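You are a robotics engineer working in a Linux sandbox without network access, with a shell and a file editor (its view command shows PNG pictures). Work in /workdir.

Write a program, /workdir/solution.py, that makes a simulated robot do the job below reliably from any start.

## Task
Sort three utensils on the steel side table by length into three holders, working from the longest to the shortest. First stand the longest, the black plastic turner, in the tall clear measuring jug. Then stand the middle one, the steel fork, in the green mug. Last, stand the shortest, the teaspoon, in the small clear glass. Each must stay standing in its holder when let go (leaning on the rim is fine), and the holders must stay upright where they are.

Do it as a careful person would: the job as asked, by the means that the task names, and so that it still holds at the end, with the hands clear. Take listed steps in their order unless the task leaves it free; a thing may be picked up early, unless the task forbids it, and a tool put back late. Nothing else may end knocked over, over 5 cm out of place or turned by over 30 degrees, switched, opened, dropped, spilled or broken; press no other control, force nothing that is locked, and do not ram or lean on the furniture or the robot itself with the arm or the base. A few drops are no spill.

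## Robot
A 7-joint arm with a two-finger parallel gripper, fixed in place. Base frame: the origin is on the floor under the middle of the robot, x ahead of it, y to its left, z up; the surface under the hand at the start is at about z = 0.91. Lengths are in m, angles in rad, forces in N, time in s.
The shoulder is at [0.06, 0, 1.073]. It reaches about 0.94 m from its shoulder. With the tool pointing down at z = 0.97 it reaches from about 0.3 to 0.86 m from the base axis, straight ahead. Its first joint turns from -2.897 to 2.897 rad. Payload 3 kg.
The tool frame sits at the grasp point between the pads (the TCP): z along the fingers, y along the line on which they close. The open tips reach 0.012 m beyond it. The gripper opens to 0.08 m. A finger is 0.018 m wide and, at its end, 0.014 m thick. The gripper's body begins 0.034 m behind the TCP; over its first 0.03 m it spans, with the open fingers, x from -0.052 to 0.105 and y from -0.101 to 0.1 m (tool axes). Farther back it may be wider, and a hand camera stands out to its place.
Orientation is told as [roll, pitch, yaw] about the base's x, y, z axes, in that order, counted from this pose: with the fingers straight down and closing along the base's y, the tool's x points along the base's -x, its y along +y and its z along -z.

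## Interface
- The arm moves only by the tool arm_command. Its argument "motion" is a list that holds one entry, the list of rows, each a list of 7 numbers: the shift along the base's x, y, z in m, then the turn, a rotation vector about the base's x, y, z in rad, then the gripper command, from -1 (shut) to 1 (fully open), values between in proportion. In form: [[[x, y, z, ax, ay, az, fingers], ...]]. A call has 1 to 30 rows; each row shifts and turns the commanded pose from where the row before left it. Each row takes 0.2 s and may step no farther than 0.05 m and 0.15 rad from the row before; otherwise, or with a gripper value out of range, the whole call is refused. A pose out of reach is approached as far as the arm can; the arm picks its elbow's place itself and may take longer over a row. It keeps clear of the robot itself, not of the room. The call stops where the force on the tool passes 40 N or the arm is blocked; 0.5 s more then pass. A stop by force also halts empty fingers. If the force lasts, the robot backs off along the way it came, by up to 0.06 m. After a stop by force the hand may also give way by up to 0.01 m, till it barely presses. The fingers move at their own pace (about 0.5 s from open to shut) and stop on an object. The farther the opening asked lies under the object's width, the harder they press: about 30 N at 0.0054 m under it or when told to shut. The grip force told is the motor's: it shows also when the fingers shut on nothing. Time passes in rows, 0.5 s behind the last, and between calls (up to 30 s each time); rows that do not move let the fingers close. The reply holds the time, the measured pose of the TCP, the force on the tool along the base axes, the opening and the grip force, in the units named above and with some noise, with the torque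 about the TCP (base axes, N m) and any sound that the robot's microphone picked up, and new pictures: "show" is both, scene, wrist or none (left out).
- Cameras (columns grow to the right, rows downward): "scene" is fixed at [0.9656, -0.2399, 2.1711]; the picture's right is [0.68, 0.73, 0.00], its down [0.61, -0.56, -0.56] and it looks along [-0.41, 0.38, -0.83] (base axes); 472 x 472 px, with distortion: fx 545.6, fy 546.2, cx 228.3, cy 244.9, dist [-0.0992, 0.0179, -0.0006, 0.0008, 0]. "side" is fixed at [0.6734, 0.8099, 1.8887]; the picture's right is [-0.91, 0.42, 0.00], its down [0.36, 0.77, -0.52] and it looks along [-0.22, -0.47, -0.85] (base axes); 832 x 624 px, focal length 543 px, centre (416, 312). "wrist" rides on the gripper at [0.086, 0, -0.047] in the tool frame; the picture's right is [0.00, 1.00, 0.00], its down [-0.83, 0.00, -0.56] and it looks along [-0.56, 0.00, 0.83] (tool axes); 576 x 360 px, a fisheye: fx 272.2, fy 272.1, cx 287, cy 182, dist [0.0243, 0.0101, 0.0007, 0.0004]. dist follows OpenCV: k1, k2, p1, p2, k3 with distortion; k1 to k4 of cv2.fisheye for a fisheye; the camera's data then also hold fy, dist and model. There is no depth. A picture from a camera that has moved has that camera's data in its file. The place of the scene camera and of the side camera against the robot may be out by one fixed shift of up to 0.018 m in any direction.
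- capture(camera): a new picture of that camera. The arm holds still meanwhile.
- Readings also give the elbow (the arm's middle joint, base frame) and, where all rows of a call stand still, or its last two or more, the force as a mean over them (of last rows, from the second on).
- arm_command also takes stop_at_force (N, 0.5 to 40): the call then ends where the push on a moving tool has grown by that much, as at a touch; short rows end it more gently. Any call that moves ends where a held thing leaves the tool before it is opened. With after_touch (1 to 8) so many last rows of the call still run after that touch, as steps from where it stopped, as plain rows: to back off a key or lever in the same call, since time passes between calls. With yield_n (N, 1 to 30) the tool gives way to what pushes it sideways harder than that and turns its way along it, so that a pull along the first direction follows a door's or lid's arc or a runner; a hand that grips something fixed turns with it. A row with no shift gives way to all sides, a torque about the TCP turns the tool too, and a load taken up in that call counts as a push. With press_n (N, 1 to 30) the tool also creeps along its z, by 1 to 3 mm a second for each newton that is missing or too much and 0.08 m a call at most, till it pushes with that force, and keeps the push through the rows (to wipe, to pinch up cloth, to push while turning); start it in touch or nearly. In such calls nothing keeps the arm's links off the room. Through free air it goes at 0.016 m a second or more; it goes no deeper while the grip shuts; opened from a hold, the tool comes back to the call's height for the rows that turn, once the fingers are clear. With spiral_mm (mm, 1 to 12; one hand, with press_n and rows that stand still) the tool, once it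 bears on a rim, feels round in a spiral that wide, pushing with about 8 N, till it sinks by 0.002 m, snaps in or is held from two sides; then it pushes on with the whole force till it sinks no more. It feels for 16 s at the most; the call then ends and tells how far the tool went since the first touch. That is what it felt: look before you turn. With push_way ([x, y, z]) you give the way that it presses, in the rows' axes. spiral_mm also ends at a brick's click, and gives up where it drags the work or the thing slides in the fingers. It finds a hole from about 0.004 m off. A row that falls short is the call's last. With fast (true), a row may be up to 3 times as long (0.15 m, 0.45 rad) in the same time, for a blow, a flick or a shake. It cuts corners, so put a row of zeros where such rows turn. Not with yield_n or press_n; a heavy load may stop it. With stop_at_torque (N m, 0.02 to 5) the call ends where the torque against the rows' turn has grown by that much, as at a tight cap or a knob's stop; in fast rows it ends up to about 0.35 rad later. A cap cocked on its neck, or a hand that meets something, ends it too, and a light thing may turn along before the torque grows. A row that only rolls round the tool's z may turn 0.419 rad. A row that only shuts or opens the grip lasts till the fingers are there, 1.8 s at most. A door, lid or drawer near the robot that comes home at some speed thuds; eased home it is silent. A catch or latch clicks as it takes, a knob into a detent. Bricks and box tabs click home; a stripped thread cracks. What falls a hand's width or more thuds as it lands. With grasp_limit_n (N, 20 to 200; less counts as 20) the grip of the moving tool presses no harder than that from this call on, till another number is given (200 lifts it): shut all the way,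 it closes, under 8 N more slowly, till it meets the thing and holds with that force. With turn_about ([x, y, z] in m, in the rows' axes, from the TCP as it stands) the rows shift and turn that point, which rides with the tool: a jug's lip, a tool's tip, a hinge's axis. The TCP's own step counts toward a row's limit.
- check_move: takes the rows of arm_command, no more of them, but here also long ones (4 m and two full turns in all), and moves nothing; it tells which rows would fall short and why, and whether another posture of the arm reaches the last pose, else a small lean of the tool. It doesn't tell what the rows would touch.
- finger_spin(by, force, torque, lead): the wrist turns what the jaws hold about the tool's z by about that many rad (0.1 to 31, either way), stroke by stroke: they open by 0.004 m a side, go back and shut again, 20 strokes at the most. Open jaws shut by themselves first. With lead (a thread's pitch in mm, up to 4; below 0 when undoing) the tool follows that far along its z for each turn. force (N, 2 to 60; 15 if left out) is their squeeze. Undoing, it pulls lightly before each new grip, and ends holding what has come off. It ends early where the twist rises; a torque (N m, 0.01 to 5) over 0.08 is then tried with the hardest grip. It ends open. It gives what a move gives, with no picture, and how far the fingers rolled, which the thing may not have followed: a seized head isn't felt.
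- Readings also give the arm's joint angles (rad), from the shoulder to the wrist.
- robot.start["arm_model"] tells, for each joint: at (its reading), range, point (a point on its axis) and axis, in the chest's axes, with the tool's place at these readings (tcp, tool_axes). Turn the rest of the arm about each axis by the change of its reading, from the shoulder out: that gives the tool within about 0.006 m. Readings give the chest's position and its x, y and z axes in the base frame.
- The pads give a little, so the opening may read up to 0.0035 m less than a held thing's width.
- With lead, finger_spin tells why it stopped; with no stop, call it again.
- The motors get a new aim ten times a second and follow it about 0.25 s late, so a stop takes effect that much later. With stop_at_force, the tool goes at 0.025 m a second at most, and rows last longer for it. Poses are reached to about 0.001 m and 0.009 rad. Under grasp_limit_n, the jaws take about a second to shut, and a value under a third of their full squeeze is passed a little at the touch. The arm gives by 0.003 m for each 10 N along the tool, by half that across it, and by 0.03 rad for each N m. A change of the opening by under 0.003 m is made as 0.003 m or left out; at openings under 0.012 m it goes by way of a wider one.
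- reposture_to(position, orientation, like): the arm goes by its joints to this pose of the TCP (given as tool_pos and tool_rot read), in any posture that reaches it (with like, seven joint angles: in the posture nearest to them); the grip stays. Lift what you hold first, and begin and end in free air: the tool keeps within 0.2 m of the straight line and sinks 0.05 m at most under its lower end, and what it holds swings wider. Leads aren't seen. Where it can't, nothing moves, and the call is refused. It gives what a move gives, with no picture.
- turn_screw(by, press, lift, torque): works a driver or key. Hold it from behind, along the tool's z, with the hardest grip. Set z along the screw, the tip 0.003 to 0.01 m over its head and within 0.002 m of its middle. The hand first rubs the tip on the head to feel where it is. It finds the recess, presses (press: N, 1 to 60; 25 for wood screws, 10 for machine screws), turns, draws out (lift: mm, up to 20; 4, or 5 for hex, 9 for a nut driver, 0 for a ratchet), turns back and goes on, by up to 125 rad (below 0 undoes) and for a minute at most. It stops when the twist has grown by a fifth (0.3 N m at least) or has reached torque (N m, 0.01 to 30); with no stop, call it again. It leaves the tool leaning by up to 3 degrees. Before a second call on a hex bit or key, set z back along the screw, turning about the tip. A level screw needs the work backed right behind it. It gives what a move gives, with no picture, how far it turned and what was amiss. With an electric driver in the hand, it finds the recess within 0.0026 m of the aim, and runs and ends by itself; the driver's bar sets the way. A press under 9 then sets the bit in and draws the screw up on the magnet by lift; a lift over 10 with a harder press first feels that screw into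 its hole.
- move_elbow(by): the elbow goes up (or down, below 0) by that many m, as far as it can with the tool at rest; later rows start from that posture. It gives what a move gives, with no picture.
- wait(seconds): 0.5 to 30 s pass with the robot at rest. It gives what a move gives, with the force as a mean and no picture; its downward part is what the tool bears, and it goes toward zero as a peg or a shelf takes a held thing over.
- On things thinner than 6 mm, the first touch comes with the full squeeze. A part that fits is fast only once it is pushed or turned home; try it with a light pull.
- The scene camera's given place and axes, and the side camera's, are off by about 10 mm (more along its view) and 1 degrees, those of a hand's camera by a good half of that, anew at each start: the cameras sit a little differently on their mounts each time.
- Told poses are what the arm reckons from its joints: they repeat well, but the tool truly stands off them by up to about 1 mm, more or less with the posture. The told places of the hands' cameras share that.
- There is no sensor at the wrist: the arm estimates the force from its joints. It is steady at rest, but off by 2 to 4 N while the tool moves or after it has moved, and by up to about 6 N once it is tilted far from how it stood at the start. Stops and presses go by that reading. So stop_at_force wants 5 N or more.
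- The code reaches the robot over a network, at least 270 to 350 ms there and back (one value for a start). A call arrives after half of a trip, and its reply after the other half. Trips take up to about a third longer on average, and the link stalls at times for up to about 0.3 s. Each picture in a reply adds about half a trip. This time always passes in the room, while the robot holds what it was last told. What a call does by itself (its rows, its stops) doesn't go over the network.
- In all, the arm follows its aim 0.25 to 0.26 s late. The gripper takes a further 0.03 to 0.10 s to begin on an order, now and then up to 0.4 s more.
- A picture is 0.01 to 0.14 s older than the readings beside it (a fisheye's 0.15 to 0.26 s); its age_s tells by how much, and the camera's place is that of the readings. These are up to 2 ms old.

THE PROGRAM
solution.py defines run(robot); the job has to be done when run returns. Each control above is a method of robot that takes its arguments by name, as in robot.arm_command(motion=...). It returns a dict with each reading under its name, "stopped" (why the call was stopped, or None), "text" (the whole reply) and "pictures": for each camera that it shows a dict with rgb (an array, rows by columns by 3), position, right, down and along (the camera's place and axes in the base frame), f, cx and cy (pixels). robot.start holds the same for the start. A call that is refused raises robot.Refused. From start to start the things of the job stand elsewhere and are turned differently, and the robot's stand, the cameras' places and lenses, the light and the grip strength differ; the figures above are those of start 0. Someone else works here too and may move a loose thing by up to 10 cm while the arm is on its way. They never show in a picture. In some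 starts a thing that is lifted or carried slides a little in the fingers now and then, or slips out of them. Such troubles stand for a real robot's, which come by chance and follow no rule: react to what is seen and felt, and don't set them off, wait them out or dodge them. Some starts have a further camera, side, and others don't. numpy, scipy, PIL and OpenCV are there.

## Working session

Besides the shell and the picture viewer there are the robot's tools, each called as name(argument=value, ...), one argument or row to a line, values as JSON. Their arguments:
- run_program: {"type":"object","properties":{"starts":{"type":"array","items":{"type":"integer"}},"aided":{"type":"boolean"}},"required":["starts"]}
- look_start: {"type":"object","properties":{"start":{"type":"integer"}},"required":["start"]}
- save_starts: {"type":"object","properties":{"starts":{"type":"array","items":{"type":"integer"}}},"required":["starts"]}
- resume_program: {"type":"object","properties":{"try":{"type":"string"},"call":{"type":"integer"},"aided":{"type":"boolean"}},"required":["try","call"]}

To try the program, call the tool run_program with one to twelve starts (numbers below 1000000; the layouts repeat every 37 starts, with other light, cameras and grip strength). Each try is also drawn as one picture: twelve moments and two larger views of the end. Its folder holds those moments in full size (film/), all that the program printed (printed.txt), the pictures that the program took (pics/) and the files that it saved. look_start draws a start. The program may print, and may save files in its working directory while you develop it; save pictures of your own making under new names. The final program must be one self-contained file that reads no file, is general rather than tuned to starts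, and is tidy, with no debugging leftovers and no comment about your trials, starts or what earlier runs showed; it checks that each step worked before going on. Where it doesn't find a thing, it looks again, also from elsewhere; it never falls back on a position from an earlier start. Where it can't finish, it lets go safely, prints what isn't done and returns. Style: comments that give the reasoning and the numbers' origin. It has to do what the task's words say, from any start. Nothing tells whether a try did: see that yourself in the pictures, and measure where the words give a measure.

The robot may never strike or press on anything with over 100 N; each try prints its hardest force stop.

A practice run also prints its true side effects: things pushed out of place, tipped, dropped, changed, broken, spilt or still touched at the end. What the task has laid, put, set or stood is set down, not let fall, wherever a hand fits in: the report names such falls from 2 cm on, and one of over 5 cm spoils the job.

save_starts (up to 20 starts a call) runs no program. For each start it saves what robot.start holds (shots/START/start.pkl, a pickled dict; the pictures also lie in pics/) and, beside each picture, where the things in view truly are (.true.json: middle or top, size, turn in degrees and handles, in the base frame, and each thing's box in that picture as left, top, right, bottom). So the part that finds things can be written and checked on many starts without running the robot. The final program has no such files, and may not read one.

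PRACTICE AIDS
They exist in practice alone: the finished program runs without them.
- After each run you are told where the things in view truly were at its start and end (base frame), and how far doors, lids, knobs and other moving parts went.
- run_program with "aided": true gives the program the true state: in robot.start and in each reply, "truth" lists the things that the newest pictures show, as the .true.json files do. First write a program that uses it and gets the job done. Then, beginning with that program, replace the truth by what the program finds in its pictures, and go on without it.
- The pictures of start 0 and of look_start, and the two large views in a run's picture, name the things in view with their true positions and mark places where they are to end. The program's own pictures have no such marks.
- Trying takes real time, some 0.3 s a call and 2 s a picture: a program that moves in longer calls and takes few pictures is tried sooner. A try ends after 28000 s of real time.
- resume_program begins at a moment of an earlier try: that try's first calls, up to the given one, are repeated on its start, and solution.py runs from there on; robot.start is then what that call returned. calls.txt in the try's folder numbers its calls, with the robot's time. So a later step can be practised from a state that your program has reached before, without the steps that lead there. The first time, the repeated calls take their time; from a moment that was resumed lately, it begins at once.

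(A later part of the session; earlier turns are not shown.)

```bash
cd /workdir/src; cat p0_head.py p1_shapes.py p2_arm.py
```

```text
"""Stand the turner in the jug, the fork in the mug and the teaspoon in the glass.

A survey with the hand's camera finds every thing by matching its outline, and the same
outlines correct the cameras' mounts.  Each utensil is taken by its handle with the hand
leaning 35 degrees, so that a quarter turn hangs it head down with the hand still above the
holder's rim.  Head down keeps its weight inside the holder.  Where that grip is out of reach
or hemmed in, the utensil is first laid on a free spot of the table.

Poses are 4 x 4 matrices in the base frame; lengths are in m and angles in rad.
"""
import contextlib
import copy
import itertools
from dataclasses import dataclass

import cv2
import numpy as np
from scipy import fft
from scipy.optimize import least_squares
from scipy.spatial import ConvexHull
from scipy.spatial.transform import Rotation

TABLE = 0.91  # height of the table top, from the robot's description
UP = np.array([0.0, 0.0, 1.0])
DEG = np.pi / 180


class Trouble(Exception):
    """A step did not work; the message tells what was seen or felt."""


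class NoWay(Trouble):
    """The arm has not moved, because no route to its goal is clear."""


# ---------------------------------------------------------------- poses

def pose(shift=(0, 0, 0), turn=(0, 0, 0)):
    """The pose that turns by a rotation vector and then shifts; stacks of either give a stack."""
    shift, turn = np.broadcast_arrays(np.array(shift, float), np.array(turn, float))
    matrix = np.tile(np.eye(4), (*shift.shape[:-1], 1, 1))
    matrix[..., :3, :3] = Rotation.from_rotvec(turn.reshape(-1, 3).copy()).as_matrix().reshape(*shift.shape, 3)
    matrix[..., :3, 3] = shift
    return matrix


def about(axis, angle):
    """The turn, or the stack of turns, about "x", "y" or "z"."""
    return pose(turn=np.multiply.outer(angle, np.eye(3)["xyz".index(axis)]))


def combinations(*choices):
    """One array for each list of choices, which together run through every combination."""
    return np.array(list(itertools.product(*choices)), float).T


def apply(poses, points):
    """Points (n, 3), given in one pose or in a stack of poses, in the outer frame."""
    return points @ np.swapaxes(poses[..., :3, :3], -1, -2) + poses[..., None, :3, 3]


def turn_between(start, end):
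    """The rotation vector, about the base's axes, that leads from one pose to another."""
    return Rotation.from_matrix(end[..., :3, :3] @ np.swapaxes(start[..., :3, :3], -1, -2)).as_rotvec()


def heading(angle):
    """The level unit vector at that angle from the base's x."""
    return np.stack([np.cos(angle), np.sin(angle), np.zeros_like(angle)], -1)


def bearing(vector):
    return np.arctan2(vector[..., 1], vector[..., 0])


def norm(vectors):
    return np.linalg.norm(vectors, axis=-1)


def unit(vectors):
    return vectors / (norm(vectors)[..., None] + 1e-12)


# ---------------------------------------------------------------- the things' shapes
#
# Each shape tells, in its own frame: `outline(eye)`, the strokes that show from a point;
# `levels`, its outline from above in parts of about one height; `rests` and `turns`, the ways
# in which it may be on the table; `corners`, the points that move most as it turns; and
# `solids`, the points of its convex parts.  `blocks(place)` are upright cylinders
# (x, y, radius, top) that cover it; a fifth number is the radius of a hollow in one.

def table_of(text):
    """Two rows of numbers in m from pairs "a:b" in mm."""
    return np.array([pair.split(":") for pair in text.split()], float).T / 1000


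def strokes(points):
    """The pieces (n, 2, 3) of a line through points."""
    return np.stack([points[:-1], points[1:]], 1)


def arc(radius, height, start=-np.pi, end=np.pi, count=36):
    return strokes(radius * heading(np.linspace(start, end, count + 1)) + height * UP)


def footed(points):
    """These points, and those on the table under them."""
    return np.vstack([points, points * [1, 1, 0]])


class Handle:
    """A cup's handle: a rod 12 mm thick along reach:height, in the plane of x and z."""

    def __init__(self, line):
        reach, height = table_of(line)
        self.line = np.column_stack([reach, np.zeros_like(reach), height])

    def outline(self, eye):
        aside = 0.006 * unit(np.cross(np.gradient(self.line, axis=0), eye - self.line))
        return np.vstack([strokes(self.line + aside), strokes(self.line - aside)])


class Round:
    """A thing that is round about an upright axis; its frame is under that axis, on the table.

    `rings` gives radius:height of its circular edges; with `wall`, the first two are the foot
    and the rim of a straight wall.  `inside` gives radius:height of its hollow, from the floor
    up.  A handle points along x, and a spout stands out so many metres on the other side.
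    """

    def __init__(self, name, rings, wall=None, inside="", handle=None, spout=0):
        self.name, self.wall, self.handle, self.spout = name, wall, handle, spout
        self.radii, self.heights = table_of(rings)
        self.top = self.heights.max()
        self.inside = table_of(inside) if inside else None
        self.rings = [arc(radius, height) for radius, height in zip(self.radii, self.heights)]
        self.levels = [ring for ring, radius in zip(self.rings, self.radii) if radius > 0.02]
        self.corners, self.rests, self.turns = np.zeros((1, 3)), [pose(TABLE * UP)], [0]
        self.solids = [footed(np.vstack(self.rings)[:, 0])] + ([handle.line] if handle else [])

    def outline(self, eye):
        if not self.wall:
            return np.vstack(self.rings)
        # The line of sight grazes the wall where the wall, drawn up to the eye's height, would.
        slope = (self.radii[1] - self.radii[0]) / (self.heights[1] - self.heights[0])
        half = np.arccos(np.clip((self.radii[0] + slope * eye[2]) / norm(eye[:2]), -1, 1))
        ends = bearing(eye) - half, bearing(eye) + half
        foot = self.rings[0] if self.wall == "clear" else arc(self.radii[0], self.heights[0], *ends, count=16)
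        sides = [strokes(np.linspace(*(self.radii[:2, None] * heading(end) + self.heights[:2, None] * UP), 11))
                 for end in ends if half > 0]
        return np.vstack([foot, *self.rings[1:], *sides])

    def blocks(self, place):
        lugs = [*(self.handle.line[:5] if self.handle else [])]
        lugs += [(0.01 - self.radii.max() - self.spout, 0, self.top - 0.004)] * bool(self.spout)
        return ([(*place[:2, 3], radius + 0.002, TABLE + height + 0.002) for radius, height in zip(self.radii, self.heights)]
                + [(x, y, 0.011, z + 0.006) for x, y, z in apply(place, np.reshape(lugs, (-1, 3)))])


class Dish(Round):
    """A plate whose floor, 5 mm up, slopes to the rim over the outer third; fingers can reach into it."""

    def blocks(self, place):
        hollows = self.radii[0] * np.array([0, 0.65, 0.74, 0.83, 0.92])
        return [(*place[:2, 3], self.radii[0] + 0.003, TABLE + top, hollow)
                for top, hollow in zip(np.linspace(0.005, self.top + 0.001, 5), hollows)]


class Tray:
    """An open box with its length along x."""

    def __init__(self, name, length, width, top):
        self.name, self.half, self.top = name, np.array([length, width]) / 2, top
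        self.corners = np.array([(*(self.half * signs), top) for signs in ((1, 1), (-1, 1), (-1, -1), (1, -1))])
        self.levels = [np.vstack([strokes(np.linspace(self.corners[k - 1], self.corners[k], 13)) for k in range(4)])]
        self.rests, self.turns = [pose(TABLE * UP)], np.arange(0, 180, 4) * DEG
        self.solids = [footed(self.levels[0][:, 0])]

    def outline(self, eye):
        return self.levels[0]

    def blocks(self, place):
        length, width = self.half
        middles = [(x, 0, 0) for x in np.linspace(width - length, length - width, 5)]
        corners = [(a * (length - 0.025), b * (width - 0.025), 0) for a in (-1, 1) for b in (-1, 1)]
        return [(x, y, radius, TABLE + self.top) for points, radius in ((middles, width + 0.004), (corners, 0.033))
                for x, y, _ in apply(place, np.array(points))]


class Utensil:
    """A bent strip; x runs from its middle to its head, and z is up as it lies face up.

    `heights` and `halves` give x:height and x:half width along it.  `holds` are the places (x)
    where the handle is gripped, the best first, and `lean` is how far it is set leaning.
    """

    def __init__(self, name, heights, halves, thickness, holds, leans, slits=(), keel=()):
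        self.name, self.thickness, self.holds, self.leans = name, thickness, holds, leans
        self.heights, self.halves = table_of(heights), table_of(halves)
        along = np.linspace(*self.halves[0, [0, -1]], 41)
        self.spine, self.half = self.point(along), np.interp(along, *self.halves)
        across = self.half[:, None] * [0, 1, 0]
        self.edges = np.vstack([self.spine + across, self.spine - across])
        self.tip = self.spine[-1]
        self.underside = np.vstack([self.spine, *keel])
        self.corners = self.spine[[0, -1]]
        along = np.union1d(self.halves[0], along[::2])
        side = self.point(along) + np.interp(along, *self.halves)[:, None] * [0, 1, 0]
        lines = [np.vstack([side, (side * [1, -1, 1])[::-1], side[:1]])]
        lines += [self.point(np.linspace(start, self.tip[0], 7)) + [0, sign * y, 0] for start, y in slits for sign in (-1, 1)]
        self.levels = [np.vstack([strokes(line) for line in lines])]
        self.solids = [self.edges.reshape(2, -1, 3)[:, k:k + 6].reshape(-1, 3) for k in range(0, 40, 5)]
        self.patch_points, self.patch_weights = self.patches()
        self.rests, self.turns = [self.at_rest(False), self.at_rest(True)], np.arange(0, 360, 5) * DEG

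    def outline(self, eye):
        return self.levels[0]

    def patches(self):
        """Points on and round it, and rows of weights that each tell a part of it from the table nearby.

        Five parts along it are set against bands beside them, and both ends against what lies beyond.
        """
        x, y = combinations(np.arange(-0.125, 0.125, 0.003), np.arange(-0.06, 0.061, 0.002))
        aside, beyond = np.abs(y) - np.interp(x, *self.halves), np.abs(x) - self.tip[0]
        fifth = np.floor(2.5 * (x / self.tip[0] + 1))
        parts = [((fifth == k) & (aside < 0), (fifth == k) & (aside > 0.005) & (aside < 0.015)) for k in range(5)]
        parts += [((end * x > 0) & (aside < 0) & (beyond < 0) & (beyond > -0.02),
                   (end * x > 0) & (np.abs(y) < 0.005) & (beyond > 0.006) & (beyond < 0.022)) for end in (-1, 1)]
        weights = np.array([on / on.sum() - off / off.sum() for on, off in parts])
        used = weights.any(0)
        return (self.point(x) + np.outer(y, [0, 1, 0]))[used], weights[:, used]

    def point(self, along):
        return np.stack([along, np.zeros_like(along), np.interp(along, *self.heights)], -1)

    def balls(self, place):
        """Balls of 8 mm radius over its two edges."""
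        return np.array([(*point, 0.008) for point in apply(place, self.edges[::3])])

    def blocks(self, place):
        return [(x, y, half + 0.003, z + 0.004)
                for (x, y, z), half in zip(apply(place, self.spine[::2]), self.half[::2])]

    def leaning_in(self, holder):
        """Poses in a holder's frame with the head on its floor and the handle on its rim."""
        (floor_radius, rim_radius), (floor, rim) = holder.inside
        way, spin, off = combinations(np.arange(0, 360, 15) * DEG, np.array([-40, 0, 40, 140, 180, 220]) * DEG,
                                      np.array([-0.8, -0.4, 0, 0.4]) * floor_radius)
        shaft = self.tip - self.point(self.tip[0] - (rim - floor))
        upright = about("y", np.pi / 2 + np.arctan2(shaft[2], shaft[0])) @ pose(-self.tip)
        return (about("z", way) @ pose(np.outer(off, [1, 0, 0]) + floor * UP)
                @ about("y", np.arctan2(rim_radius - 0.004 - off, rim - floor)) @ about("z", spin) @ upright)

    def at_rest(self, face_down):
        """How it lies on a level top: pitched so that its centre of mass is lowest."""
        turns = about("y", np.arange(-12, 12, 0.1) * DEG) @ about("x", np.pi * face_down)
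        lowest = apply(turns, self.underside)[..., 2].min(1)
        best = np.argmin(np.average(apply(turns, self.spine)[..., 2], 1, self.half) - lowest)
        return pose((0, 0, TABLE + self.thickness / 2 - lowest[best])) @ turns[best]


# All measures are taken from close pictures of the things.
JUG = Round("measuring jug", "49.4:3 58.8:145", "clear", inside="47:4 56.5:145", spout=0.013,
            handle=Handle("64:134 73:135 82:134 90:131 95:120 95:105 95:90 95:75 94:60 94:45 93:30"))
MUG = Round("green mug", "37.5:4 38.9:94 35.2:94", "opaque", inside="34:7 35:95",
            handle=Handle("43:79 50:83 58:82 67:74 72:60 72:52 70:45 66:37 60:29 52:23 43:19"))
GLASS = Round("small glass", "25.8:3 31:80", "opaque", inside="23:10 29:80")
DISH = Dish("dish", "104.6:18.4")
PAD = Round("greasing pad", "15:15 22:58 39:9 15:64", "opaque")
ROLL = Round("paper roll", "55:0 55:229 17.5:229", "opaque")
TRAY = Tray("ham tray", 0.326, 0.176, 0.065)
# The first hold leaves the fingers 15 mm or more over the rim when the head stands on the floor.
# The first lean is enough to make the utensil settle away from the hand; the second, which is
# still within what the holder allows, lifts the hand over things nearby.
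TURNER = Utensil("turner", "-105:21.7 0:4.3 20:1 105:1",
                 "-105:5 -101:10.5 -95:12.3 6:10.5 10:16 20:30 28:38 40:41.5 99:41.5 103:40 105:36",
                 0.002, holds=(-0.085, -0.06, -0.035, -0.01), leans=(5, 10))
FORK = Utensil("fork", "-97.5:3.5 -85:1.7 -70:2.5 -60:3.8 -40:6.8 -20:8.8 0:10.5 15:11.5 20:11.3 30:9 40:6 "
               "50:2.8 60:1.2 70:2.2 80:7 90:14.5 97.5:21",
               "-97.5:4 -90:5.3 -70:5.1 -50:4.6 -30:3.6 -10:2.9 10:2.4 16:2.7 22:5 30:9 36:11 45:12 60:12 97.5:11",
               0.0025, holds=(-0.028, -0.01, 0.008, -0.05, -0.08, 0.048), leans=(14, 22),
               slits=[(0.0485, y) for y in (0.0018, 0.005, 0.0086)])
SPOON = Utensil("teaspoon", "-70:2 -58:1.2 -50:1.8 -40:3.2 -30:5 -20:7.2 -10:9.2 0:11.2 10:13 17:13.5 24:12.5 70:11",
                "-70:3.5 -50:4 -20:3.2 10:2.3 24:2.5 27:7.2 33:11.5 40:13.8 47:14.5 54:13.8 61:11.5 67:7.2 70:1",
                0.002, holds=(-0.028, -0.01, 0.01, -0.045, 0.047), leans=(12, 20), keel=[(0.045, 0, 0.001)])
STEEL = (FORK, SPOON)
PAIRS = {TURNER: JUG, FORK: MUG, SPOON: GLASS}


def apart(shape, one, others):
    """How far the shape's ends lie from each other in two poses."""
    return norm(apply(one, shape.corners) - apply(others, shape.corners)).max(-1)
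# ---------------------------------------------------------------- the arm's model

def row_of_balls(start, end, count, radius):
    return [(*point, radius) for point in np.linspace(start, end, count)]


# Balls (x, y, z, radius in the tool frame) that cover the hand: the spans of the robot's
# description, shared out among its parts as the hand shows in profile.
HAND_BALLS = np.array(
    row_of_balls((0, -0.082, -0.057), (0, 0.082, -0.057), 9, 0.024)        # palm
    + row_of_balls((0, -0.076, -0.086), (0, 0.076, -0.086), 5, 0.034)      # back of the hand
    + row_of_balls((-0.039, -0.012, -0.056), (-0.039, 0.012, -0.056), 2, 0.018)  # box on its side
    + row_of_balls((0.093, -0.006, -0.062), (0.093, 0.006, -0.062), 2, 0.022)    # camera
    + row_of_balls((0.07, 0, -0.08), (0.045, 0, -0.092), 2, 0.012)         # camera's stalk
    + [(0, 0, -0.135, 0.072), (0, 0, -0.2, 0.058), (0, 0, -0.25, 0.055)])  # last link


MAST = (-0.17, 0.16, 0.04, 3.0)  # the pole on the robot's own stand: x, y, radius, top


def finger_balls(opening):
    """Balls over both fingers, which are 18 mm wide and 14 mm thick at the tip."""
    return np.array([(0, side * (opening / 2 + out), z, radius) for side in (-1, 1)
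                     for out, z, radius in ((0.007, 0.003, 0.011), (0.014, -0.019, 0.015))])


class Arm:
    """Kinematics from robot.start["arm_model"], for many postures at once."""

    def __init__(self, start):
        model, chest = start["arm_model"], np.array(start["chest position"])
        self.home = np.array(model["at"])
        self.low, self.high = np.array(model["range"]).T
        self.points = np.array(model["point"]) + chest
        self.axes = unit(np.array(model["axis"]))
        self.shoulder = self.points[0]
        self.tool = pose(model["tcp"] + chest,
                         Rotation.from_matrix(np.array(model["tool_axes"]).T).as_rotvec())

    def forward(self, joints):
        """The tool's poses, and a point and the axis of each joint."""
        link = np.tile(np.eye(4), (len(joints), 1, 1))
        points, axes = [], []
        for point, axis, angle in zip(self.points, self.axes, (joints - self.home).T):
            points.append(link[:, :3, :3] @ point + link[:, :3, 3])
            axes.append(link[:, :3, :3] @ axis)
            cross, angle = np.cross(np.eye(3), axis), angle[:, None, None]
            link[:, :3, :3] = link[:, :3, :3] @ (np.eye(3) + np.sin(angle) * cross
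                                                 + (1 - np.cos(angle)) * (cross @ cross))
            link[:, :3, 3] = points[-1] - link[:, :3, :3] @ point
        return link @ self.tool, np.stack(points, 1), np.stack(axes, 1)

    def solve(self, goals, joints, settle=0):
        """Damped least squares from these postures; gives the postures and their misses.

        For `settle` further rounds the spare freedom eases the joints off their ends and keeps
        the elbow up.  Without it the steps are the shortest, as are the robot's own in a row.
        """
        for step in range(settle + 15):
            tools, points, axes = self.forward(joints)
            # A turn of 1 rad counts as 0.3 m.
            miss = np.hstack([goals[..., :3, 3] - tools[:, :3, 3], 0.3 * turn_between(tools, goals)])
            columns = np.concatenate([np.cross(axes, tools[:, None, :3, 3] - points), 0.3 * axes], 2)
            rows = columns.transpose(0, 2, 1)
            ease = np.zeros_like(joints)
            if step < settle:
                ease = np.clip(joints, self.low + 0.4, self.high - 0.4) - joints
                ease[:, 2] -= 0.1 * joints[:, 2]
            change = ease + (columns @ np.linalg.solve(rows @ columns + 2e-4 * np.eye(6),
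                                                       miss[..., None] - rows @ ease[..., None]))[..., 0]
            change /= np.maximum(1, np.abs(change).max(1, keepdims=True) / 0.35)
            joints = np.clip(joints + change, self.low + 0.04, self.high - 0.04)
        return joints, norm(miss)

    def bend(self, joints, points):
        """The nearest postures that have the TCP at these points, however the tool turns."""
        for _ in range(8):
            tools, pivots, axes = self.forward(joints)
            columns = np.cross(axes, tools[:, None, :3, 3] - pivots)
            change = (columns @ np.linalg.solve(columns.transpose(0, 2, 1) @ columns + 1e-3 * np.eye(3),
                                                (points - tools[:, :3, 3])[..., None]))[..., 0]
            joints = np.clip(joints + np.clip(change, -0.3, 0.3), self.low + 0.04, self.high - 0.04)
            joints[:, 3] = np.maximum(joints[:, 3], 0.56)
        return joints

    def seeds(self, goals):
        """Eight postures for each goal to search from, spread over the wrist's two rolls."""
        wrists = [(-1.4, -2.6), (-1.4, -0.5), (-1.4, 1.2), (0, -3), (0, -1.5), (0, 0), (1.4, -2), (1.4, 0.5)]
        joints = np.tile([[0, 0.3, 0, 1.7, five, 1.2, seven] for five, seven in wrists], (len(goals), 1, 1))
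        joints[:, :, 0] = bearing(goals[:, :3, 3] - self.shoulder)[:, None]
        return joints

    def overreach(self, tools):
        """A guess at the elbow's strain from the wrist's distance alone; infinite out of reach."""
        # The wrist lies 0.2075 m behind the TCP and 0.088 m off the tool's axis, to any side;
        # the straight arm holds it 0.719 m from the shoulder.
        shoulder = apply(np.linalg.inv(tools), self.shoulder[None])[..., 0, :]
        distance = np.hypot(norm(shoulder[..., :2]) - 0.088, shoulder[..., 2] + 0.2075)
        return np.where(distance > 0.719, np.inf, np.clip((distance - 0.70) / 0.01, 0, None))

    def strain(self, joints):
        """0 for an easy posture; it grows near the joints' ends and with a straight elbow or wrist."""
        to_end = np.minimum(joints - self.low, self.high - joints)
        # The elbow is straight at 0.47 rad, where the arm cannot follow a row outward, and the
        # wrist at 0, where its two rolls line up and would have to spin.  Turned past 1.9 rad,
        # the shoulder could take the hand behind the mast, from where no route leads back.
        short = np.column_stack([0.3 - to_end, 0.85 - joints[:, 3], 0.45 - joints[:, 5], np.abs(joints[:, 4]) - 2.2])
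        return np.where((joints[:, 3] > 0.56) & (joints[:, 5] > 0.15) & (np.abs(joints[:, 0]) < 1.9),
                        6 * np.clip(short, 0, None).sum(1) + 0.3 * np.abs(joints[:, 2]), np.inf)

    def clearance(self, joints, obstacles, opening, load):
        """The least gap from hand, arm and load (balls in the tool frame) to anything else."""
        tools, points, axes = self.forward(joints)
        elbow, wrist = points[:, 3], points[:, 5]
        # Wrist and forearm are about 0.11 m thick, and bulge along the sixth axis.
        links = np.stack([wrist, wrist + 0.055 * axes[:, 5], wrist - 0.055 * axes[:, 5]]
                         + [wrist + share * (elbow - wrist) for share in (0.25, 0.5, 0.75, 1)], 1)
        obstacles = [*obstacles, MAST]
        gap = np.minimum(hand_clearance(tools, obstacles, opening, load),
                         np.minimum(gaps(links, obstacles), links[..., 2] - TABLE).min(1) - 0.058)
        # The robot's own column and upper arm, as rods of 0.085 m radius.
        balls = np.vstack([HAND_BALLS, load])
        centres = apply(tools, balls[:, :3]) - self.shoulder
        for rod in (-0.35 * UP[None], elbow - self.shoulder):
            along = np.clip((centres @ rod[:, :, None]) / (rod ** 2).sum(1)[:, None, None], 0, 1)
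            gap = np.minimum(gap, (norm(centres - along * rod[:, None]) - balls[:, 3]).min(1) - 0.085)
        return gap


def gaps(points, obstacles):
    """Distance from points to the nearest of these blocks."""
    gap = np.full(points.shape[:-1], 1.0)
    for x, y, radius, top, *hollow in obstacles:
        distance = np.sqrt((points[..., 0] - x) ** 2 + (points[..., 1] - y) ** 2)
        aside = np.maximum(distance - radius, hollow[0] - distance) if hollow else distance - radius
        above = points[..., 2] - top
        gap = np.minimum(gap, np.where((aside > 0) & (above > 0), np.sqrt(aside ** 2 + above ** 2),
                                       np.maximum(aside, above)))
    return gap


def hand_clearance(tools, obstacles, opening, load):
    """The least gap round the hand.  Only the fingers and the load are meant to meet the table."""
    balls = np.vstack([HAND_BALLS, finger_balls(opening), load])
    centres = apply(tools, balls[:, :3])
    # The table's height is known exactly, so a gap to it counts as 8 mm more than others.
    over_table = centres[..., :len(HAND_BALLS), 2] - HAND_BALLS[:, 3] - TABLE + 0.008
    return np.minimum((gaps(centres, obstacles) - balls[:, 3]).min(-1), over_table.min(-1))


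NO_LOAD = np.zeros((0, 4))


@dataclass
class Plan:
    """One of several candidate moves: its tool poses, the postures there, and its cost."""
    index: int
    tools: np.ndarray
    joints: np.ndarray
    cost: float


def plan_moves(arm, joints_now, moves, costs, obstacles, opening, load=NO_LOAD, most=60):
    """Plans for the candidate moves that the arm can make, the cheapest first.

    A move is a list of tool poses along a line; the first is the most hemmed in and the last
    is the one in free air, where the arm arrives.
    """
    def crowding(gap):
        # 4 mm is about what the places are good to; a gap under 30 mm is taken only at need.
        return np.where(gap < 0.004, np.inf, 3 * np.clip(1 - gap / 0.03, 0, None) ** 2)

    # The costly search for postures is spent on the moves that look best without it.
    rough = costs + arm.overreach(moves).max(1)
    tried = np.flatnonzero(np.isfinite(rough))
    rough[tried] += crowding(hand_clearance(moves[tried], obstacles, opening, load).min(1))
    tried = np.argsort(rough)[:min(most, np.isfinite(rough).sum())]
    if not len(tried):
        return []
    joints = arm.seeds(moves[tried, 0])
    tried, joints = np.repeat(tried, joints.shape[1]), joints.reshape(-1, 7)
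    postures, strain, gap = [], 0, 1
    for key in range(moves.shape[1]):
        joints, miss = arm.solve(moves[tried, key], joints, settle=0 if key else 25)
        postures.append(joints)
        strain = np.maximum(strain, np.where(miss < 5e-4, arm.strain(joints), np.inf))
        gap = np.minimum(gap, arm.clearance(joints, obstacles, opening, load))
    total = costs[tried] + strain + crowding(gap) + 0.1 * np.abs(joints - joints_now).sum(1)
    postures, plans = np.stack(postures, 1), {}
    for k in np.argsort(total)[:np.isfinite(total).sum()]:
        plans.setdefault(tried[k], Plan(tried[k], moves[tried[k]], postures[k], total[k]))
    return list(plans.values())
```

```bash
cd /workdir/src; cat p3_body.py p4_view.py
```

```text
# ---------------------------------------------------------------- moving

HAND_DOWN = about("y", np.pi)  # the tool at roll, pitch and yaw 0


class Body:
    """Moves the robot and keeps its newest readings."""

    def __init__(self, robot):
        self.robot, self.arm = robot, Arm(robot.start)
        self.opening = robot.start["grip_width"]  # as last asked
        self.load = NO_LOAD
        self.note(robot.start)

    def note(self, reply):
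        self.joints, self.width = np.array(reply["joint angles"]), reply["grip_width"]
        self.tool = pose(reply["tool_pos"], Rotation.from_euler("xyz", reply["tool_rot"]).as_rotvec()) @ HAND_DOWN
        self.stopped = reply["stopped"]

    def gripping(self):
        # Empty fingers close to 0, and the thinnest handle is 1.3 mm thick even on its edge.
        return self.opening == 0 and self.width > 0.0006

    def rows(self, rows, **options):
        fingers = self.opening / 0.04 - 1
        self.note(self.robot.arm_command(motion=[[[*map(float, row), fingers] for row in rows]], **options))

    def grip(self, opening):
        self.opening = opening
        self.rows(np.zeros((2, 6)))

    def slide(self, goal, step=0.02, **options):
        """Goes straight to a pose, or till something stops the tool."""
        shift, turn = goal[:3, 3] - self.tool[:3, 3], turn_between(self.tool, goal)
        count = int(np.clip(max(norm(shift) / step, norm(turn) / 0.1) + 1, 1, 30))
        self.rows([np.hstack([shift, turn]) / count] * count, **options)

    def feel(self, goal):
        """Goes slowly to a pose and stops at a touch: 7 N is just over the reading's own error."""
        self.slide(goal, step=0.004, stop_at_force=7)

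    def check(self, goal):
        if len(self.load) and not self.gripping():
            raise Trouble("the utensil slipped out of the fingers")
        if self.stopped or norm(goal[:3, 3] - self.tool[:3, 3]) > 0.005:
            raise Trouble(self.stopped or "the arm fell short of its goal")

    def go(self, goal):
        self.slide(goal)
        self.check(goal)

    def route(self, joints, obstacles, risk):
        """Postures that lead to this one, as low and as straight as the room allows.

        The joints give the hand's turn on the way, and the TCP is held to a line that may rise
        and bow.  A load is led where `risk` tells that it would land best if it slipped.
        """
        ends = np.array([self.joints, joints])
        start, end = self.arm.forward(ends)[0][:, :3, 3]
        rise, bow = combinations((0, 0.03, 0.06, 0.1, 0.15, 0.2, 0.27), (0, -0.06, 0.06, -0.14, 0.14))[..., None, None]
        share = np.linspace(0, 1, 33)[:, None]
        across = np.clip((share - rise / 2) / (1 - rise), 0, 1)  # a high way starts and ends straight up
        hump = np.minimum(1, 4 * np.minimum(share, 1 - share))
        points = (start + across * (end - start) + rise * hump * UP
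                  + bow * np.sin(np.pi * across) * heading(bearing(end - start) + np.pi / 2))
        radial = (points - self.arm.shoulder) * [1, 1, 0]
        points += hump * unit(radial) * np.clip(0.33 - norm(radial), 0, None)[..., None]  # round the column
        routes = self.arm.bend((ends[0] + across * (ends[1] - ends[0])).reshape(-1, 7), points.reshape(-1, 3))
        gap = self.arm.clearance(routes, obstacles, self.opening, self.load).reshape(len(points), -1)
        tools = self.arm.forward(routes)[0].reshape(len(points), -1, 4, 4)
        # Ask for 30 mm of room, but near either end for little more than it has itself.
        need = (gap[0, [0, -1]] - 0.003 + 0.12 * norm(tools[..., None, :3, 3] - [start, end])).min(-1)
        lack = np.clip(np.minimum(need, 0.03) - gap, 0, None).max(1)
        lengths = norm(np.diff(tools[..., :3, 3], axis=1))
        if len(self.load):
            lengths *= 1 + 2 * risk(apply(tools[:, 1:], self.load[:, :3].mean(0)[None])[..., 0, :])
        cost = 60 * lack + lengths.sum(1)
        best = cost.argmin()
        debug('route', rise.ravel()[best], bow.ravel()[best], round(lack[best], 3), round(gap[best].min(), 3))
        if lack[best] > 0.015:
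            raise NoWay("there is no clear way for the arm")
        return routes.reshape(len(points), -1, 7)[best]

    def travel(self, goal, joints, obstacles, risk):
        """Follows a route in hops so short that the joints' straight way stays within 8 mm of it."""
        route, at = self.route(joints, obstacles, risk), 0
        tools = self.arm.forward(route)[0]
        tools[-1] = goal
        while at < len(route) - 1:
            to = at + 1
            while to < len(route) - 1 and np.abs(route[to + 1] - route[at]).max() < 0.7:
                cut = self.arm.forward(np.linspace(route[at], route[to + 1], to + 2 - at))[0]
                if norm(cut[:, :3, 3] - tools[at:to + 2, :3, 3]).max() > 0.008:
                    break
                to += 1
            angles = Rotation.from_matrix((tools[to] @ HAND_DOWN)[:3, :3]).as_euler("xyz")
            try:
                self.note(self.robot.reposture_to(position=tools[to, :3, 3].tolist(),
                                                  orientation=angles.tolist(), like=route[to].tolist()))
            except self.robot.Refused:
                debug('refused')
                self.slide(tools[to])  # a hop is short enough to be made by rows as well
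            self.check(tools[to])
            at = to


# ---------------------------------------------------------------- pictures

CELL = 0.004  # of the grids on which things are searched for: under the thinnest handle's width


def edge_field(rgb):
    """Each pixel's edge as a complex number: about 1 long on a clear edge, at twice its normal's angle.

    Doubling the angle makes bright-on-dark and dark-on-bright the same, as steel and glass need,
    and lets the edges of a speckled floor cancel.
    """
    logs = np.log(rgb.astype(np.float32) + 20)
    grey = logs.mean(2)
    # Colour is grainier than brightness, so it is smoothed more and counts for less.
    layers = (cv2.GaussianBlur(grey, (0, 0), 0.7), 0.7 * cv2.GaussianBlur(logs[..., 1] - grey, (0, 0), 1.2))
    slopes = [(cv2.Sobel(layer, -1, 1, 0) + 1j * cv2.Sobel(layer, -1, 0, 1)) / 8 for layer in layers]
    power = sum(np.abs(slope) ** 2 for slope in slopes)
    # An edge must stand out from the grain and the shading around it; among edges, all count alike.
    usual = cv2.medianBlur(np.uint8(np.clip(np.sqrt(power) * 4000, 0, 255)), 21) / np.float32(4000)
    return sum(slope ** 2 for slope in slopes) / (cv2.dilate(power, np.ones((3, 3))) + (2 * usual + 0.003) ** 2)


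def glint_field(rgb, size):
    """From 0 to 1, how far each pixel is from the median of so many around it.

    Polished steel mirrors the room and so stands out all over, while the table, its shading and
    even its straight edge all follow their median.
    """
    grey = np.uint8(rgb.mean(2))
    median = cv2.medianBlur(grey, int(np.clip(size, 15, 151)) | 1)
    departure = np.abs(np.log((cv2.GaussianBlur(np.float32(grey), (0, 0), 0.6) + 20) / (np.float32(median) + 20)))
    return departure / (departure + 0.06)  # 6 % is well over the cameras' grain


def layers(values):
    """Complex numbers as the pairs of real ones that OpenCV works on."""
    return np.ascontiguousarray(values, np.complex64)[..., None].view(np.float32)


def sample(image, pixels):
    """The values of a real or complex image at pixels x + iy, and 0 outside it."""
    where = layers(pixels.reshape(-1, pixels.shape[-1]))
    if np.iscomplexobj(image):
        return cv2.remap(layers(image), where, None, cv2.INTER_LINEAR).view(np.complex64).reshape(pixels.shape)
    return cv2.remap(image, where, None, cv2.INTER_LINEAR).reshape(pixels.shape)


class View:
    """A picture from the hand's camera; pixels are complex numbers x + iy."""

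    def __init__(self, picture, tool, width, correction):
        self.told = np.eye(4)
        self.told[:3] = np.column_stack([picture[key] for key in ("right", "down", "along", "position")])
        self.tool, self.width = tool, width
        self.focus, self.centre = (picture["f"], picture["fy"]), complex(picture["cx"], picture["cy"])
        self.lens = picture["dist"]
        self.rgb = picture['rgb']
        self.field = edge_field(picture["rgb"])
        self.glints = glint_field(picture["rgb"], 0.04 * self.focus[0] / (self.told[2, 3] - TABLE))
        self.correct(correction)

    def correct(self, correction):
        """Takes the camera's true place on its mount, and blanks the fingers and the lens's dark rim."""
        self.camera, self.blurred = self.told @ correction, {}
        self.free = np.zeros(self.field.shape, np.float32)
        cv2.circle(self.free, (round(self.centre.real), round(self.centre.imag)), round(1.1 * self.focus[0]), 1, -1)
        self.free[[0, 1, -2, -1]] = self.free[:, [0, 1, -2, -1]] = 0
        for side in (-1, 1):
            # The pad and the finger behind it, by their ends: from y to y off the pad's face, at z.
            for part in (((-0.001, 0.015, 0.011), (-0.001, 0.017, -0.009)), ((0.006, 0.017, -0.007), (0.015, 0.035, -0.04))):
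                self.blank(apply(self.tool, np.array([(x, side * (self.width / 2 + y), z) for *ys, z in part
                                                      for y in ys for x in (-0.011, 0.011)])))

    def blank(self, points):
        """Blanks the convex body between these points, as far as it is in front of the lens."""
        pixels = self.project(points[unit(points - self.camera[:3, 3]) @ self.camera[:3, 2] > 0.2])
        if len(pixels):
            hull = cv2.convexHull(np.int32(np.round(layers(pixels))))
            cv2.fillConvexPoly(self.free, hull, 0)
            cv2.polylines(self.free, [hull], True, 0, thickness=5)  # an edge is about that many pixels wide

    def without(self, places):
        """The same picture with these things blanked, so that they are not taken for others."""
        view = copy.copy(self)
        view.free, view.blurred = self.free.copy(), {}
        for shape, place in places.items():
            for solid in shape.solids:
                view.blank(apply(place, solid))
        return view

    def project(self, points, camera=None):
        camera = self.camera if camera is None else camera
        x, y, z = camera[:3, :3].T @ (points.reshape(-1, 3) - camera[:3, 3]).T
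        aside = np.sqrt(x * x + y * y) + 1e-9
        angle = np.arctan2(aside, z)
        square = np.minimum(angle * angle, 2)  # the lens's polynomial holds only within the picture
        k1, k2, k3, k4 = self.lens
        scale = angle / aside * (1 + square * (k1 + square * (k2 + square * (k3 + square * k4))))
        return (self.centre + self.focus[0] * scale * x + 1j * (self.focus[1] * scale * y)).reshape(points.shape[:-1])

    def edges(self, blur):
        """The edge field, spread by about that many pixels."""
        blur = 2.0 ** np.round(np.log2(np.clip(blur, 0.5, 16)))
        if blur not in self.blurred:
            self.blurred[blur] = cv2.GaussianBlur(layers(self.field * self.free), (0, 0), blur).view(np.complex64)[..., 0]
        # A thin edge fades as it is spread; this restores its height.
        return self.blurred[blur], np.hypot(1, blur / 0.8)

    def pixels_per_metre(self, point):
        return self.focus[0] / norm(point - self.camera[:3, 3])

    def outline(self, shape, place):
        return shape.outline(eye=(np.linalg.inv(place) @ self.camera)[:3, 3])

    def trace(self, shape, places):
        """An outline's strokes in the picture: their middles, unit normals and lengths in view."""
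        ends = self.project(apply(places, self.outline(shape, places[0]).reshape(-1, 3)))
        middles, spans = (ends[:, ::2] + ends[:, 1::2]) / 2, ends[:, 1::2] - ends[:, ::2] + 1e-9
        lengths = np.abs(spans)
        return middles, 1j * spans / lengths, lengths * sample(self.free, middles)

    def overlap(self, shape, places, slack):
        """For each place, the length of outline that lies on edges, give or take `slack` metres."""
        middles, normals, lengths = self.trace(shape, places)
        field, gain = self.edges(slack * self.pixels_per_metre(places[0, :3, 3]))
        return gain * (lengths * (sample(field, middles) / normals ** 2).real).sum(1), lengths.sum(1)

    def snap(self, shape, place, slack=0.0008):
        """The nearest edge to each stroke: its pixel, normal, strength and the stroke's length in view."""
        middles, normals, lengths = (values[0] for values in self.trace(shape, place[None]))
        reach = max(1.0, slack * self.pixels_per_metre(place[:3, 3]))
        pixels = middles[:, None] + normals[:, None] * np.linspace(-reach, reach, 9)
        strengths = (sample(self.field, pixels) / normals[:, None] ** 2).real
        return pixels[np.arange(len(pixels)), strengths.argmax(1)], normals, strengths.max(1), lengths

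    def spread_out(self, grid):
        """A level grid's pixels, their steps along its x and y, and how well each cell is seen."""
        pixels = np.complex64(self.project(grid))
        along_y, along_x = np.gradient(pixels)
        # Far parts count for less, by the pixels that they have for each cell.
        return pixels, along_x, along_y, sample(self.free, pixels) * np.minimum(np.minimum(abs(along_x), abs(along_y)), 5)

    def edges_on(self, grid):
        pixels, along_x, along_y, seen = self.spread_out(grid)
        field, gain = self.edges(0.4 * CELL * self.focus[0] / (self.camera[2, 3] - TABLE))
        normals = np.sqrt(sample(field, pixels))
        turned = (normals * along_x.conj()).real + 1j * (normals * along_y.conj()).real
        return seen * float(gain) * (abs(normals) * turned / (abs(turned) + 1e-9)) ** 2, seen

    def glints_on(self, grid):
        pixels, _, _, seen = self.spread_out(grid)
        return seen ** 2 * sample(self.glints, pixels), seen ** 2


def agreement(shape, place, views):
    """The share of the outline in view that lies on an edge, and that outline's length in pixels."""
    strengths, lengths = np.hstack([np.array(view.snap(shape, place)[2:]) for view in views])
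    return (strengths * lengths).sum() / (lengths.sum() + 20), lengths.sum()


def fit(shape, guess, spread, views, frame=None, rounds=9):
    """The pose near a guess whose outline lies best on the edges of these views.

    `spread` is the guess's doubt in shift and turn along the axes of `frame`.  Each round draws
    poses, keeps the best tenth and draws the next ones like those, on ever sharper edges.
    """
    views = [view for view in views if view.trace(shape, guess[None])[2].sum() > 20]
    if not views:
        return guess
    frame = pose(guess[:3, 3]) if frame is None else frame
    local, spread = np.linalg.inv(frame) @ guess, np.array(spread)
    draws = np.random.default_rng(0).standard_normal((rounds, 50 * np.count_nonzero(spread), 6)) * (spread > 0)
    draws[:, 0] = 0
    mean, scatter = np.zeros(6), np.eye(6)
    for draw in draws:
        steps = mean + draw @ scatter.T
        places = frame @ pose((steps * spread)[:, :3], (steps * spread)[:, 3:]) @ local
        slack = max(0.0004, 0.3 * norm(apply(places, shape.corners).std(0)).mean())
        on_edges, in_view = np.sum([view.overlap(shape, places, slack) for view in views], 0)
        scores = on_edges / (in_view.mean() + 20) - 0.004 * (steps ** 2).sum(1)
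        best = steps[np.argsort(-scores)[:len(steps) // 10]]
        # Some of the old scatter is kept, so that the search does not freeze too early.
        scatter = np.linalg.cholesky(0.85 * np.cov(best.T) + 0.15 * scatter @ scatter.T + 1e-12 * np.eye(6))
        mean = best.mean(0)
    return frame @ pose((mean * spread)[:3], (mean * spread)[3:]) @ local


def correlate(spectrum, points, weights):
    """For each cell of a field, the weighted sum of its values at these points round the cell."""
    stencil = np.zeros(spectrum.shape, np.complex64)
    np.add.at(stencil, tuple(np.round(points[..., 1::-1].reshape(-1, 2) / CELL).astype(int).T), weights.ravel())
    return fft.ifft2(spectrum * fft.fft2(stencil).conj()).real


def edge_scores(shape, views, grid, slack):
    """How well the outline matches at each turn and cell; the views may disagree by `slack` metres."""
    scores, weights, size = 0, 0, 2 * round(slack / CELL) + 1
    for group in [[view] for view in views] if slack else [views]:
        part = np.zeros((len(shape.turns), *grid.shape[:2]), np.float32)
        for lines in shape.levels:
            lines = apply(shape.rests[0], lines)
            field, seen = np.sum([view.edges_on(grid + lines[..., 2].mean() * UP) for view in group], 0)
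            spectrum, weights = fft.fft2(field), weights + seen.real
            for score, turn in zip(part, shape.turns):
                starts, ends = apply(about("z", turn), lines).swapaxes(0, 1)
                spans = (ends - starts) @ [1, 1j, 0]
                score += correlate(spectrum, np.linspace(starts, ends, 15)[1::2], np.tile(-spans ** 2 / abs(spans), 7))
        scores += np.array([cv2.blur(cv2.dilate(score, np.ones((size, size))), (size, size)) for score in part])
    # Halfway between a sum and a mean over the views: a match gains by being seen often.
    return scores / np.sqrt(cv2.blur(weights / weights.max(), (15, 15)) + 0.2)


def glint_level(glints, seen, unseen=0.25):
    """The mean over the views, as a logarithm: steel on a calm top then beats clutter among clutter."""
    return np.log((glints + 0.4 * unseen) / (seen + 0.4) + 0.05)


def glint_scores(shape, views, grid):
    """How much more it glints on the utensil than beside it, at each turn and cell."""
    glints, seen = np.sum([view.glints_on(grid + (TABLE + 0.008) * UP) for view in views], 0)
    # What is hidden is taken to be like the 20 mm around it, lest the gap itself look like steel.
    near_glints, near_seen = (cv2.GaussianBlur(part / (seen + 0.4), (0, 0), 0.02 / CELL) for part in (glints, seen))
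    spectrum = fft.fft2(glint_level(glints, seen, (near_glints + 0.0025) / (near_seen + 0.01)))
    return np.array([correlate(spectrum, apply(about("z", turn), shape.patch_points), shape.patch_weights.mean(0))
                     for turn in shape.turns])


def candidates(shape, views, low, high, count, slack=0):
    """The best few spots for a thing between two corners, from a search over all cells and turns."""
    x, y = np.meshgrid(*(start + CELL * np.arange(fft.next_fast_len(round((end - start) / CELL)))
                         for start, end in zip(low, high)))
    grid = np.dstack([x, y, np.zeros_like(x)])
    scores = edge_scores(shape, views, grid, slack)
    if shape in STEEL:
        # Its edges are faint and its glints fade on a bright top, but little else has both.
        scores = np.clip(scores, 0, None) ** 0.4 * glint_scores(shape, views, grid)
    spots = []
    for _ in range(count):
        turn, row, column = np.unravel_index(scores.argmax(), scores.shape)
        spots.append(pose(grid[row, column], shape.turns[turn] * UP))
        # The next one must lie 24 mm off, or be turned by 30 degrees.
        alike = np.cos(np.subtract(shape.turns, shape.turns[turn])) > np.cos(30 * DEG)
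        scores[alike, max(row - 6, 0):row + 7, max(column - 6, 0):column + 7] = -np.inf
    return spots


def contrast(shape, place, views):
    """For each of a utensil's parts, how much more it glints on that part than beside it."""
    glints = seen = 0
    for view in views:
        pixels = view.project(apply(place, shape.patch_points))
        part = sample(view.free, pixels) * (view.pixels_per_metre(place[:3, 3]) * CELL) ** 2
        glints, seen = glints + part * sample(view.glints, pixels), seen + part
    return shape.patch_weights @ glint_level(glints, seen)


def calibrate(places, views, correction, doubt):
    """The camera's correction and the things' places that together fit the edges of all views best.

    With `doubt` each view first finds the things by itself, within about that many metres.
    """
    marks = []
    for (k, (shape, place)), view in itertools.product(enumerate(places.items()), views):
        if doubt and agreement(shape, place, [view])[1] > 60:
            place = fit(shape, place, (doubt, doubt, doubt / 2, 0, 0, 0), [view])
        share, length = agreement(shape, place, [view])
        if share > 0.35 and length > 60:
            pixels, normals, strengths, lengths = view.snap(shape, place)
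            # An edge is placed to about half a pixel, however long its stroke.
            weights = (strengths > 0.3) * np.clip(lengths, 0, 4) ** 0.5 / 0.5
            marks.append((k, view, apply(places[shape], view.outline(shape, place).mean(1)), pixels, weights / normals))
    stated = np.repeat([0.007, 0.6 * DEG], 3)  # the mount's error, from the robot's description

    def misses(unknowns):
        mount, shifts = pose(unknowns[:3], unknowns[3:6]), np.pad(unknowns[6:].reshape(-1, 2), ((0, 0), (0, 1)))
        return np.hstack([unknowns[:6] / stated, unknowns[6:] / 0.05] + [
            ((view.project(points + shifts[k], view.told @ mount) - pixels) * across).real
            for k, view, points, pixels, across in marks])

    start = np.hstack([correction[:3, 3], turn_between(np.eye(4), correction), np.zeros(2 * len(places))])
    best = least_squares(misses, start, loss="soft_l1", f_scale=2, x_scale=0.01).x
    debug('calib', len(marks), np.round(best[:6] * [1e3, 1e3, 1e3, 57.3, 57.3, 57.3], 1), np.round(np.abs(misses(best)).mean(), 2))
    return pose(best[:3], best[3:6]), {shape: pose((*shift, 0)) @ place
                                       for (shape, place), shift in zip(places.items(), best[6:].reshape(-1, 2))}
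```

```bash
cd /workdir/src; cat p5_eyes.py; cat ../dev/wrap.py
```

```text
# ---------------------------------------------------------------- knowing where things are

# An outline on its thing agrees by 0.45 (steel, clear plastic) to 0.85 (black on white); fitted
# to a bare top or to a speckled floor it agrees by about 0.15.
CHANCE, PLAUSIBLE = 0.15, 0.35


def evidence(share, length):
    """An agreement's excess over chance, which is the surer the more pixels of outline it rests on."""
    return (share - CHANCE) * np.sqrt(length)


def likeness(shape, place, views):
    """The outline's agreement and its length in view; for steel, glints count for half."""
    share, length = agreement(shape, place, views)
    if shape in STEEL:
        parts = contrast(shape, place, views)
        share = (share + 0.5 * parts.mean() + 0.2 * parts.min()) / 2
    return share, length


def on_table(shape, doubt):
    """The spread of a fit in which a thing only shifts and turns on the table."""
    return doubt, doubt, 0, 0, 0, 10 * doubt * (len(shape.turns) > 1)


class Eyes:
    """Takes pictures with the hand's camera and keeps the things' places."""

    def __init__(self, body):
        self.body, self.places, self.correction = body, {}, np.eye(4)
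        self.spurned = []  # matches for the thing being sought that were not borne out
        self.first = self.view_of(body.robot.start)
        self.mount = np.linalg.inv(body.tool) @ self.first.camera
        shoulder = body.arm.shoulder[:2]
        self.reach = shoulder - (0.3, 1), shoulder + 1.05  # corners of all that the arm can touch in front

    def view_of(self, reply):
        return View(reply["pictures"]["wrist"], self.body.tool, self.body.width, self.correction)

    def look(self):
        return self.view_of(self.body.robot.capture(camera="wrist"))

    def views_for(self, shape, views):
        """The views with all else blanked, but for the dish where this thing may lie on it."""
        on_dish = shape is TURNER or (shape in STEEL and shape in self.places and DISH in self.places
                                      and norm((self.places[shape] - self.places[DISH])[:2, 3]) < 0.2)
        others = {other: place for other, place in self.places.items()
                  if other is not shape and not (other is DISH and on_dish)}
        return [view.without(others) for view in views]

    # -------------------------------- the first map

    def anchor(self, views):
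        """Finds the two plainest outlines in spite of the mount's error, and corrects that by them."""
        self.places.clear()
        for shape in (MUG, DISH):
            self.places[shape] = candidates(shape, views, *self.reach, 1, slack=0.009)[0] @ shape.rests[0]
        self.calibrate(views, 0.008, 0.001)
        for shape in (MUG, DISH):
            debug('anchor', shape.name, np.round(agreement(shape, self.places[shape], views), 2))
            if agreement(shape, self.places[shape], views)[0] < PLAUSIBLE:
                del self.places[shape]

    def calibrate(self, views, *doubts):
        for doubt in doubts:
            rounds = {shape: place for shape, place in self.places.items() if isinstance(shape, Round)}
            self.correction, places = calibrate(rounds, views, self.correction, doubt)
            self.places.update(places)
            for view in views:
                view.correct(self.correction)

    def turn_handle(self, shape, views):
        """Turns a cup till its handle lies on edges."""
        if getattr(shape, "handle", None):
            places = self.places[shape] @ about("z", np.arange(0, 360, 3) * DEG)
            self.places[shape] = max(places, key=lambda place: sum(
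                view.overlap(shape.handle, place[None], 0.002)[0] for view in views))

    # -------------------------------- things on the table

    def merit(self, shape, place, views):
        """Ranks matches by their excess over chance, weighed by how much of them was in view.

        Each close look that came to nothing there takes off a fifth, so that others get their turn.
        """
        share, length = likeness(shape, place, views)
        failures = sum(norm((place - other)[:2, 3]) < 0.05 for other in self.spurned)
        return (share - CHANCE) * length ** 0.25 * 0.8 ** failures

    def matches(self, shape, views, corners, count):
        """The best few places between two corners, roughly fitted, the best first."""
        places = [fit(shape, spot @ shape.rests[0], on_table(shape, 0.004), views, rounds=4)
                  for spot in candidates(shape, views, *corners, count)]
        return sorted(places, key=lambda place: -self.merit(shape, place, views))

    def overlaps(self, shape, place):
        """Whether a utensil at that place lies over another thing, as seen from above."""
        others = [block for other in self.places if other is not shape for block in other.blocks(self.places[other])]
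        return shape in PAIRS and gaps(apply(place, shape.edges) * [1, 1, 0], others).min() < 0

    def search(self, shape, views, corners, count=8):
        """The likeliest place between two corners, and how well it looks like the thing."""
        views, tries = self.views_for(shape, views), []
        for match, rest in itertools.product(self.matches(shape, views, corners, count)[:2], shape.rests):
            # From above, face down looks much like face up, in which utensils settle far more often.
            weight = 1 if rest[2, 2] > 0 else 0.9
            place = fit(shape, match @ np.linalg.inv(shape.rests[0]) @ rest, on_table(shape, 0.003), views)
            tries.append((weight * self.merit(shape, place, views), place))
            if self.overlaps(shape, place):
                # It may be raised and tipped.  So free a pose always fits a little better, which is allowed for.
                place = pose(0.009 * UP) @ place
                place = fit(shape, place, (0.004, 0.004, 0.005, 0.1, 0.06, 0.03), views, place, rounds=12)
                tries.append((0.93 * weight * self.merit(shape, place, views), place))
        _, place = max(tries, key=lambda one: one[0])
        debug('search', shape.name, np.round(place[:3, 3], 3), np.round(likeness(shape, place, views), 2), [round(one[0], 2).item() for one in tries])
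        return place, likeness(shape, place, views)[0]

    def follow(self, shape, view):
        """Refits a thing near its known place; tells whether the picture shows it there.

        Only edges count, since from close by the table's own highlights outshine the steel's.
        """
        views = self.views_for(shape, [view])
        place = fit(shape, self.places[shape], on_table(shape, 0.005), views)
        share, length = agreement(shape, place, views)
        debug('follow', shape.name, round(share, 2), round(likeness(shape, place, views)[0], 2), round(length), round(1e3 * apart(shape, place, self.places[shape]), 1))
        if share < 2 * CHANCE or length < 120:
            return False
        # Pushed along its length, a utensil still covers a part of its old outline.
        for shift in np.linspace(-0.1, 0.1, 16) if shape in PAIRS else ():
            rival = fit(shape, pose(shift * heading(bearing(place[:3, 0]))) @ place, on_table(shape, 0.004), views, rounds=5)
            if (apart(shape, place, rival) > 0.025
                    and evidence(*agreement(shape, rival, views)) > 1.08 * evidence(share, length)):
                debug('rival', agreement(shape, rival, views), apart(shape, place, rival))
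                return False
        self.places[shape] = place
        return True

    def confirm(self, shape, view):
        """As `follow`, for a thing that has just been found, which must also look its part."""
        least = 0.5 if shape is TURNER else PLAUSIBLE  # black is plain on any ground
        sure = self.follow(shape, view) and likeness(shape, self.places[shape], self.views_for(shape, [view]))[0] > least
        self.spurned = [] if sure else [*self.spurned, self.places[shape]]
        return sure

    def gone(self, holder, view):
        """Whether a picture that ought to show a holder at its place plainly does not."""
        views = self.views_for(holder, [view])
        share, length = agreement(holder, fit(holder, self.places[holder], (0.002, 0.002, 0.002, 0, 0, 0), views), views)
        if length > 150 and share < 0.35: debug('gone?', holder.name, round(share, 2), round(length))
        # The less of it is in view, the likelier it is that something merely hides that part.
        return length > 150 and share < np.interp(length, (150, 400), (0.12, 0.22))

    # -------------------------------- utensils off the table

    def in_hand(self, shape, held, view):
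        """A utensil's pose in the tool's frame, which is `held` unless the picture tells otherwise.

        One picture shows a swing between the pads mostly as a change in size, so a new pose is
        taken only where it fits clearly better than the old one does within the camera's errors.
        """
        pads = view.tool @ pose(turn=turn_between(np.eye(4), held))

        def tried(swing, spread):
            place = fit(shape, pads @ about("y", swing * DEG) @ np.linalg.inv(pads) @ view.tool @ held, spread, [view], pads)
            return agreement(shape, place, [view])[0] - 0.002 * abs(swing), place

        kept, _ = tried(0, (0.001, 0.001, 0.0015, 0.1, 0.012, 0.01))
        best, place = max((tried(swing, (0.005, 0.001, 0.002, 0.1, 0.05, 0.01)) for swing in (0, -8, 8, -16, 16, -26, 26)),
                          key=lambda one: one[0])
        debug('hand', round(kept, 2), round(best, 2), round(1e3 * apart(shape, place, view.tool @ held)))
        return np.linalg.inv(view.tool) @ place if best > max(kept + 0.08, PLAUSIBLE) else held

    def stands(self, shape, views):
        """Whether these views, taken from different sides, show the utensil standing in its holder."""
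        holder = PAIRS[shape]
        if holder.wall == "opaque":
            views = [view.without({holder: self.places[holder]}) for view in views]
        guesses = self.places[holder] @ shape.leaning_in(holder)

        def total(shares, lengths):
            # No view counts for more than 200 pixels of outline, so that all have to agree.
            return evidence(shares, np.minimum(lengths, 200)).sum(0)

        on_edges, in_view = np.swapaxes([view.overlap(shape, guesses, 0.002) for view in views], 0, 1)
        scores, tries = total(on_edges / (in_view + 20), in_view), []
        for _ in range(5):
            guess = guesses[scores.argmax()]
            scores[apart(shape, guess, guesses) < 0.015] = -np.inf
            place = fit(shape, guess, (0.003, 0.003, 0.003, 0.25, 0.04, 0.04), views, guess)
            tries.append((total(*np.transpose([agreement(shape, place, [view]) for view in views])), place))
        best, place = max(tries, key=lambda one: one[0])
        debug('stands', shape.name, round(best, 1), np.round([agreement(shape, place, [view]) for view in views], 2).tolist())
        # That is a plausible match over 130 pixels in each of two views.
        if best > 4.5:
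            self.places[shape] = place
        return best > 4.5


import pickle, time, traceback
LOG=[]
np.set_printoptions(suppress=True)
def debug(*a):
    with open('debug.txt','a') as f: _print(len(LOG)-1,*a,file=f)
class Rec:
    def __init__(s,r): s._r=r; s.start=r.start; s.Refused=r.Refused; LOG.append(('start',{},r.start))
    def __getattr__(s,n):
        def f(**k):
            o=getattr(s._r,n)(**k); LOG.append((n,k,o)); return o
        return f
_run=run
_print=print
def print(*a,**k):
    if not k: debug('PRINT',*a)
    _print(*a,**k)
def run(robot):
    t=time.process_time()
    try: _run(Rec(robot))
    except Exception: print(traceback.format_exc()[-350:])
    finally:
        debug('cpu',round(time.process_time()-t)); pickle.dump(LOG,open('log.pkl','wb'))
```

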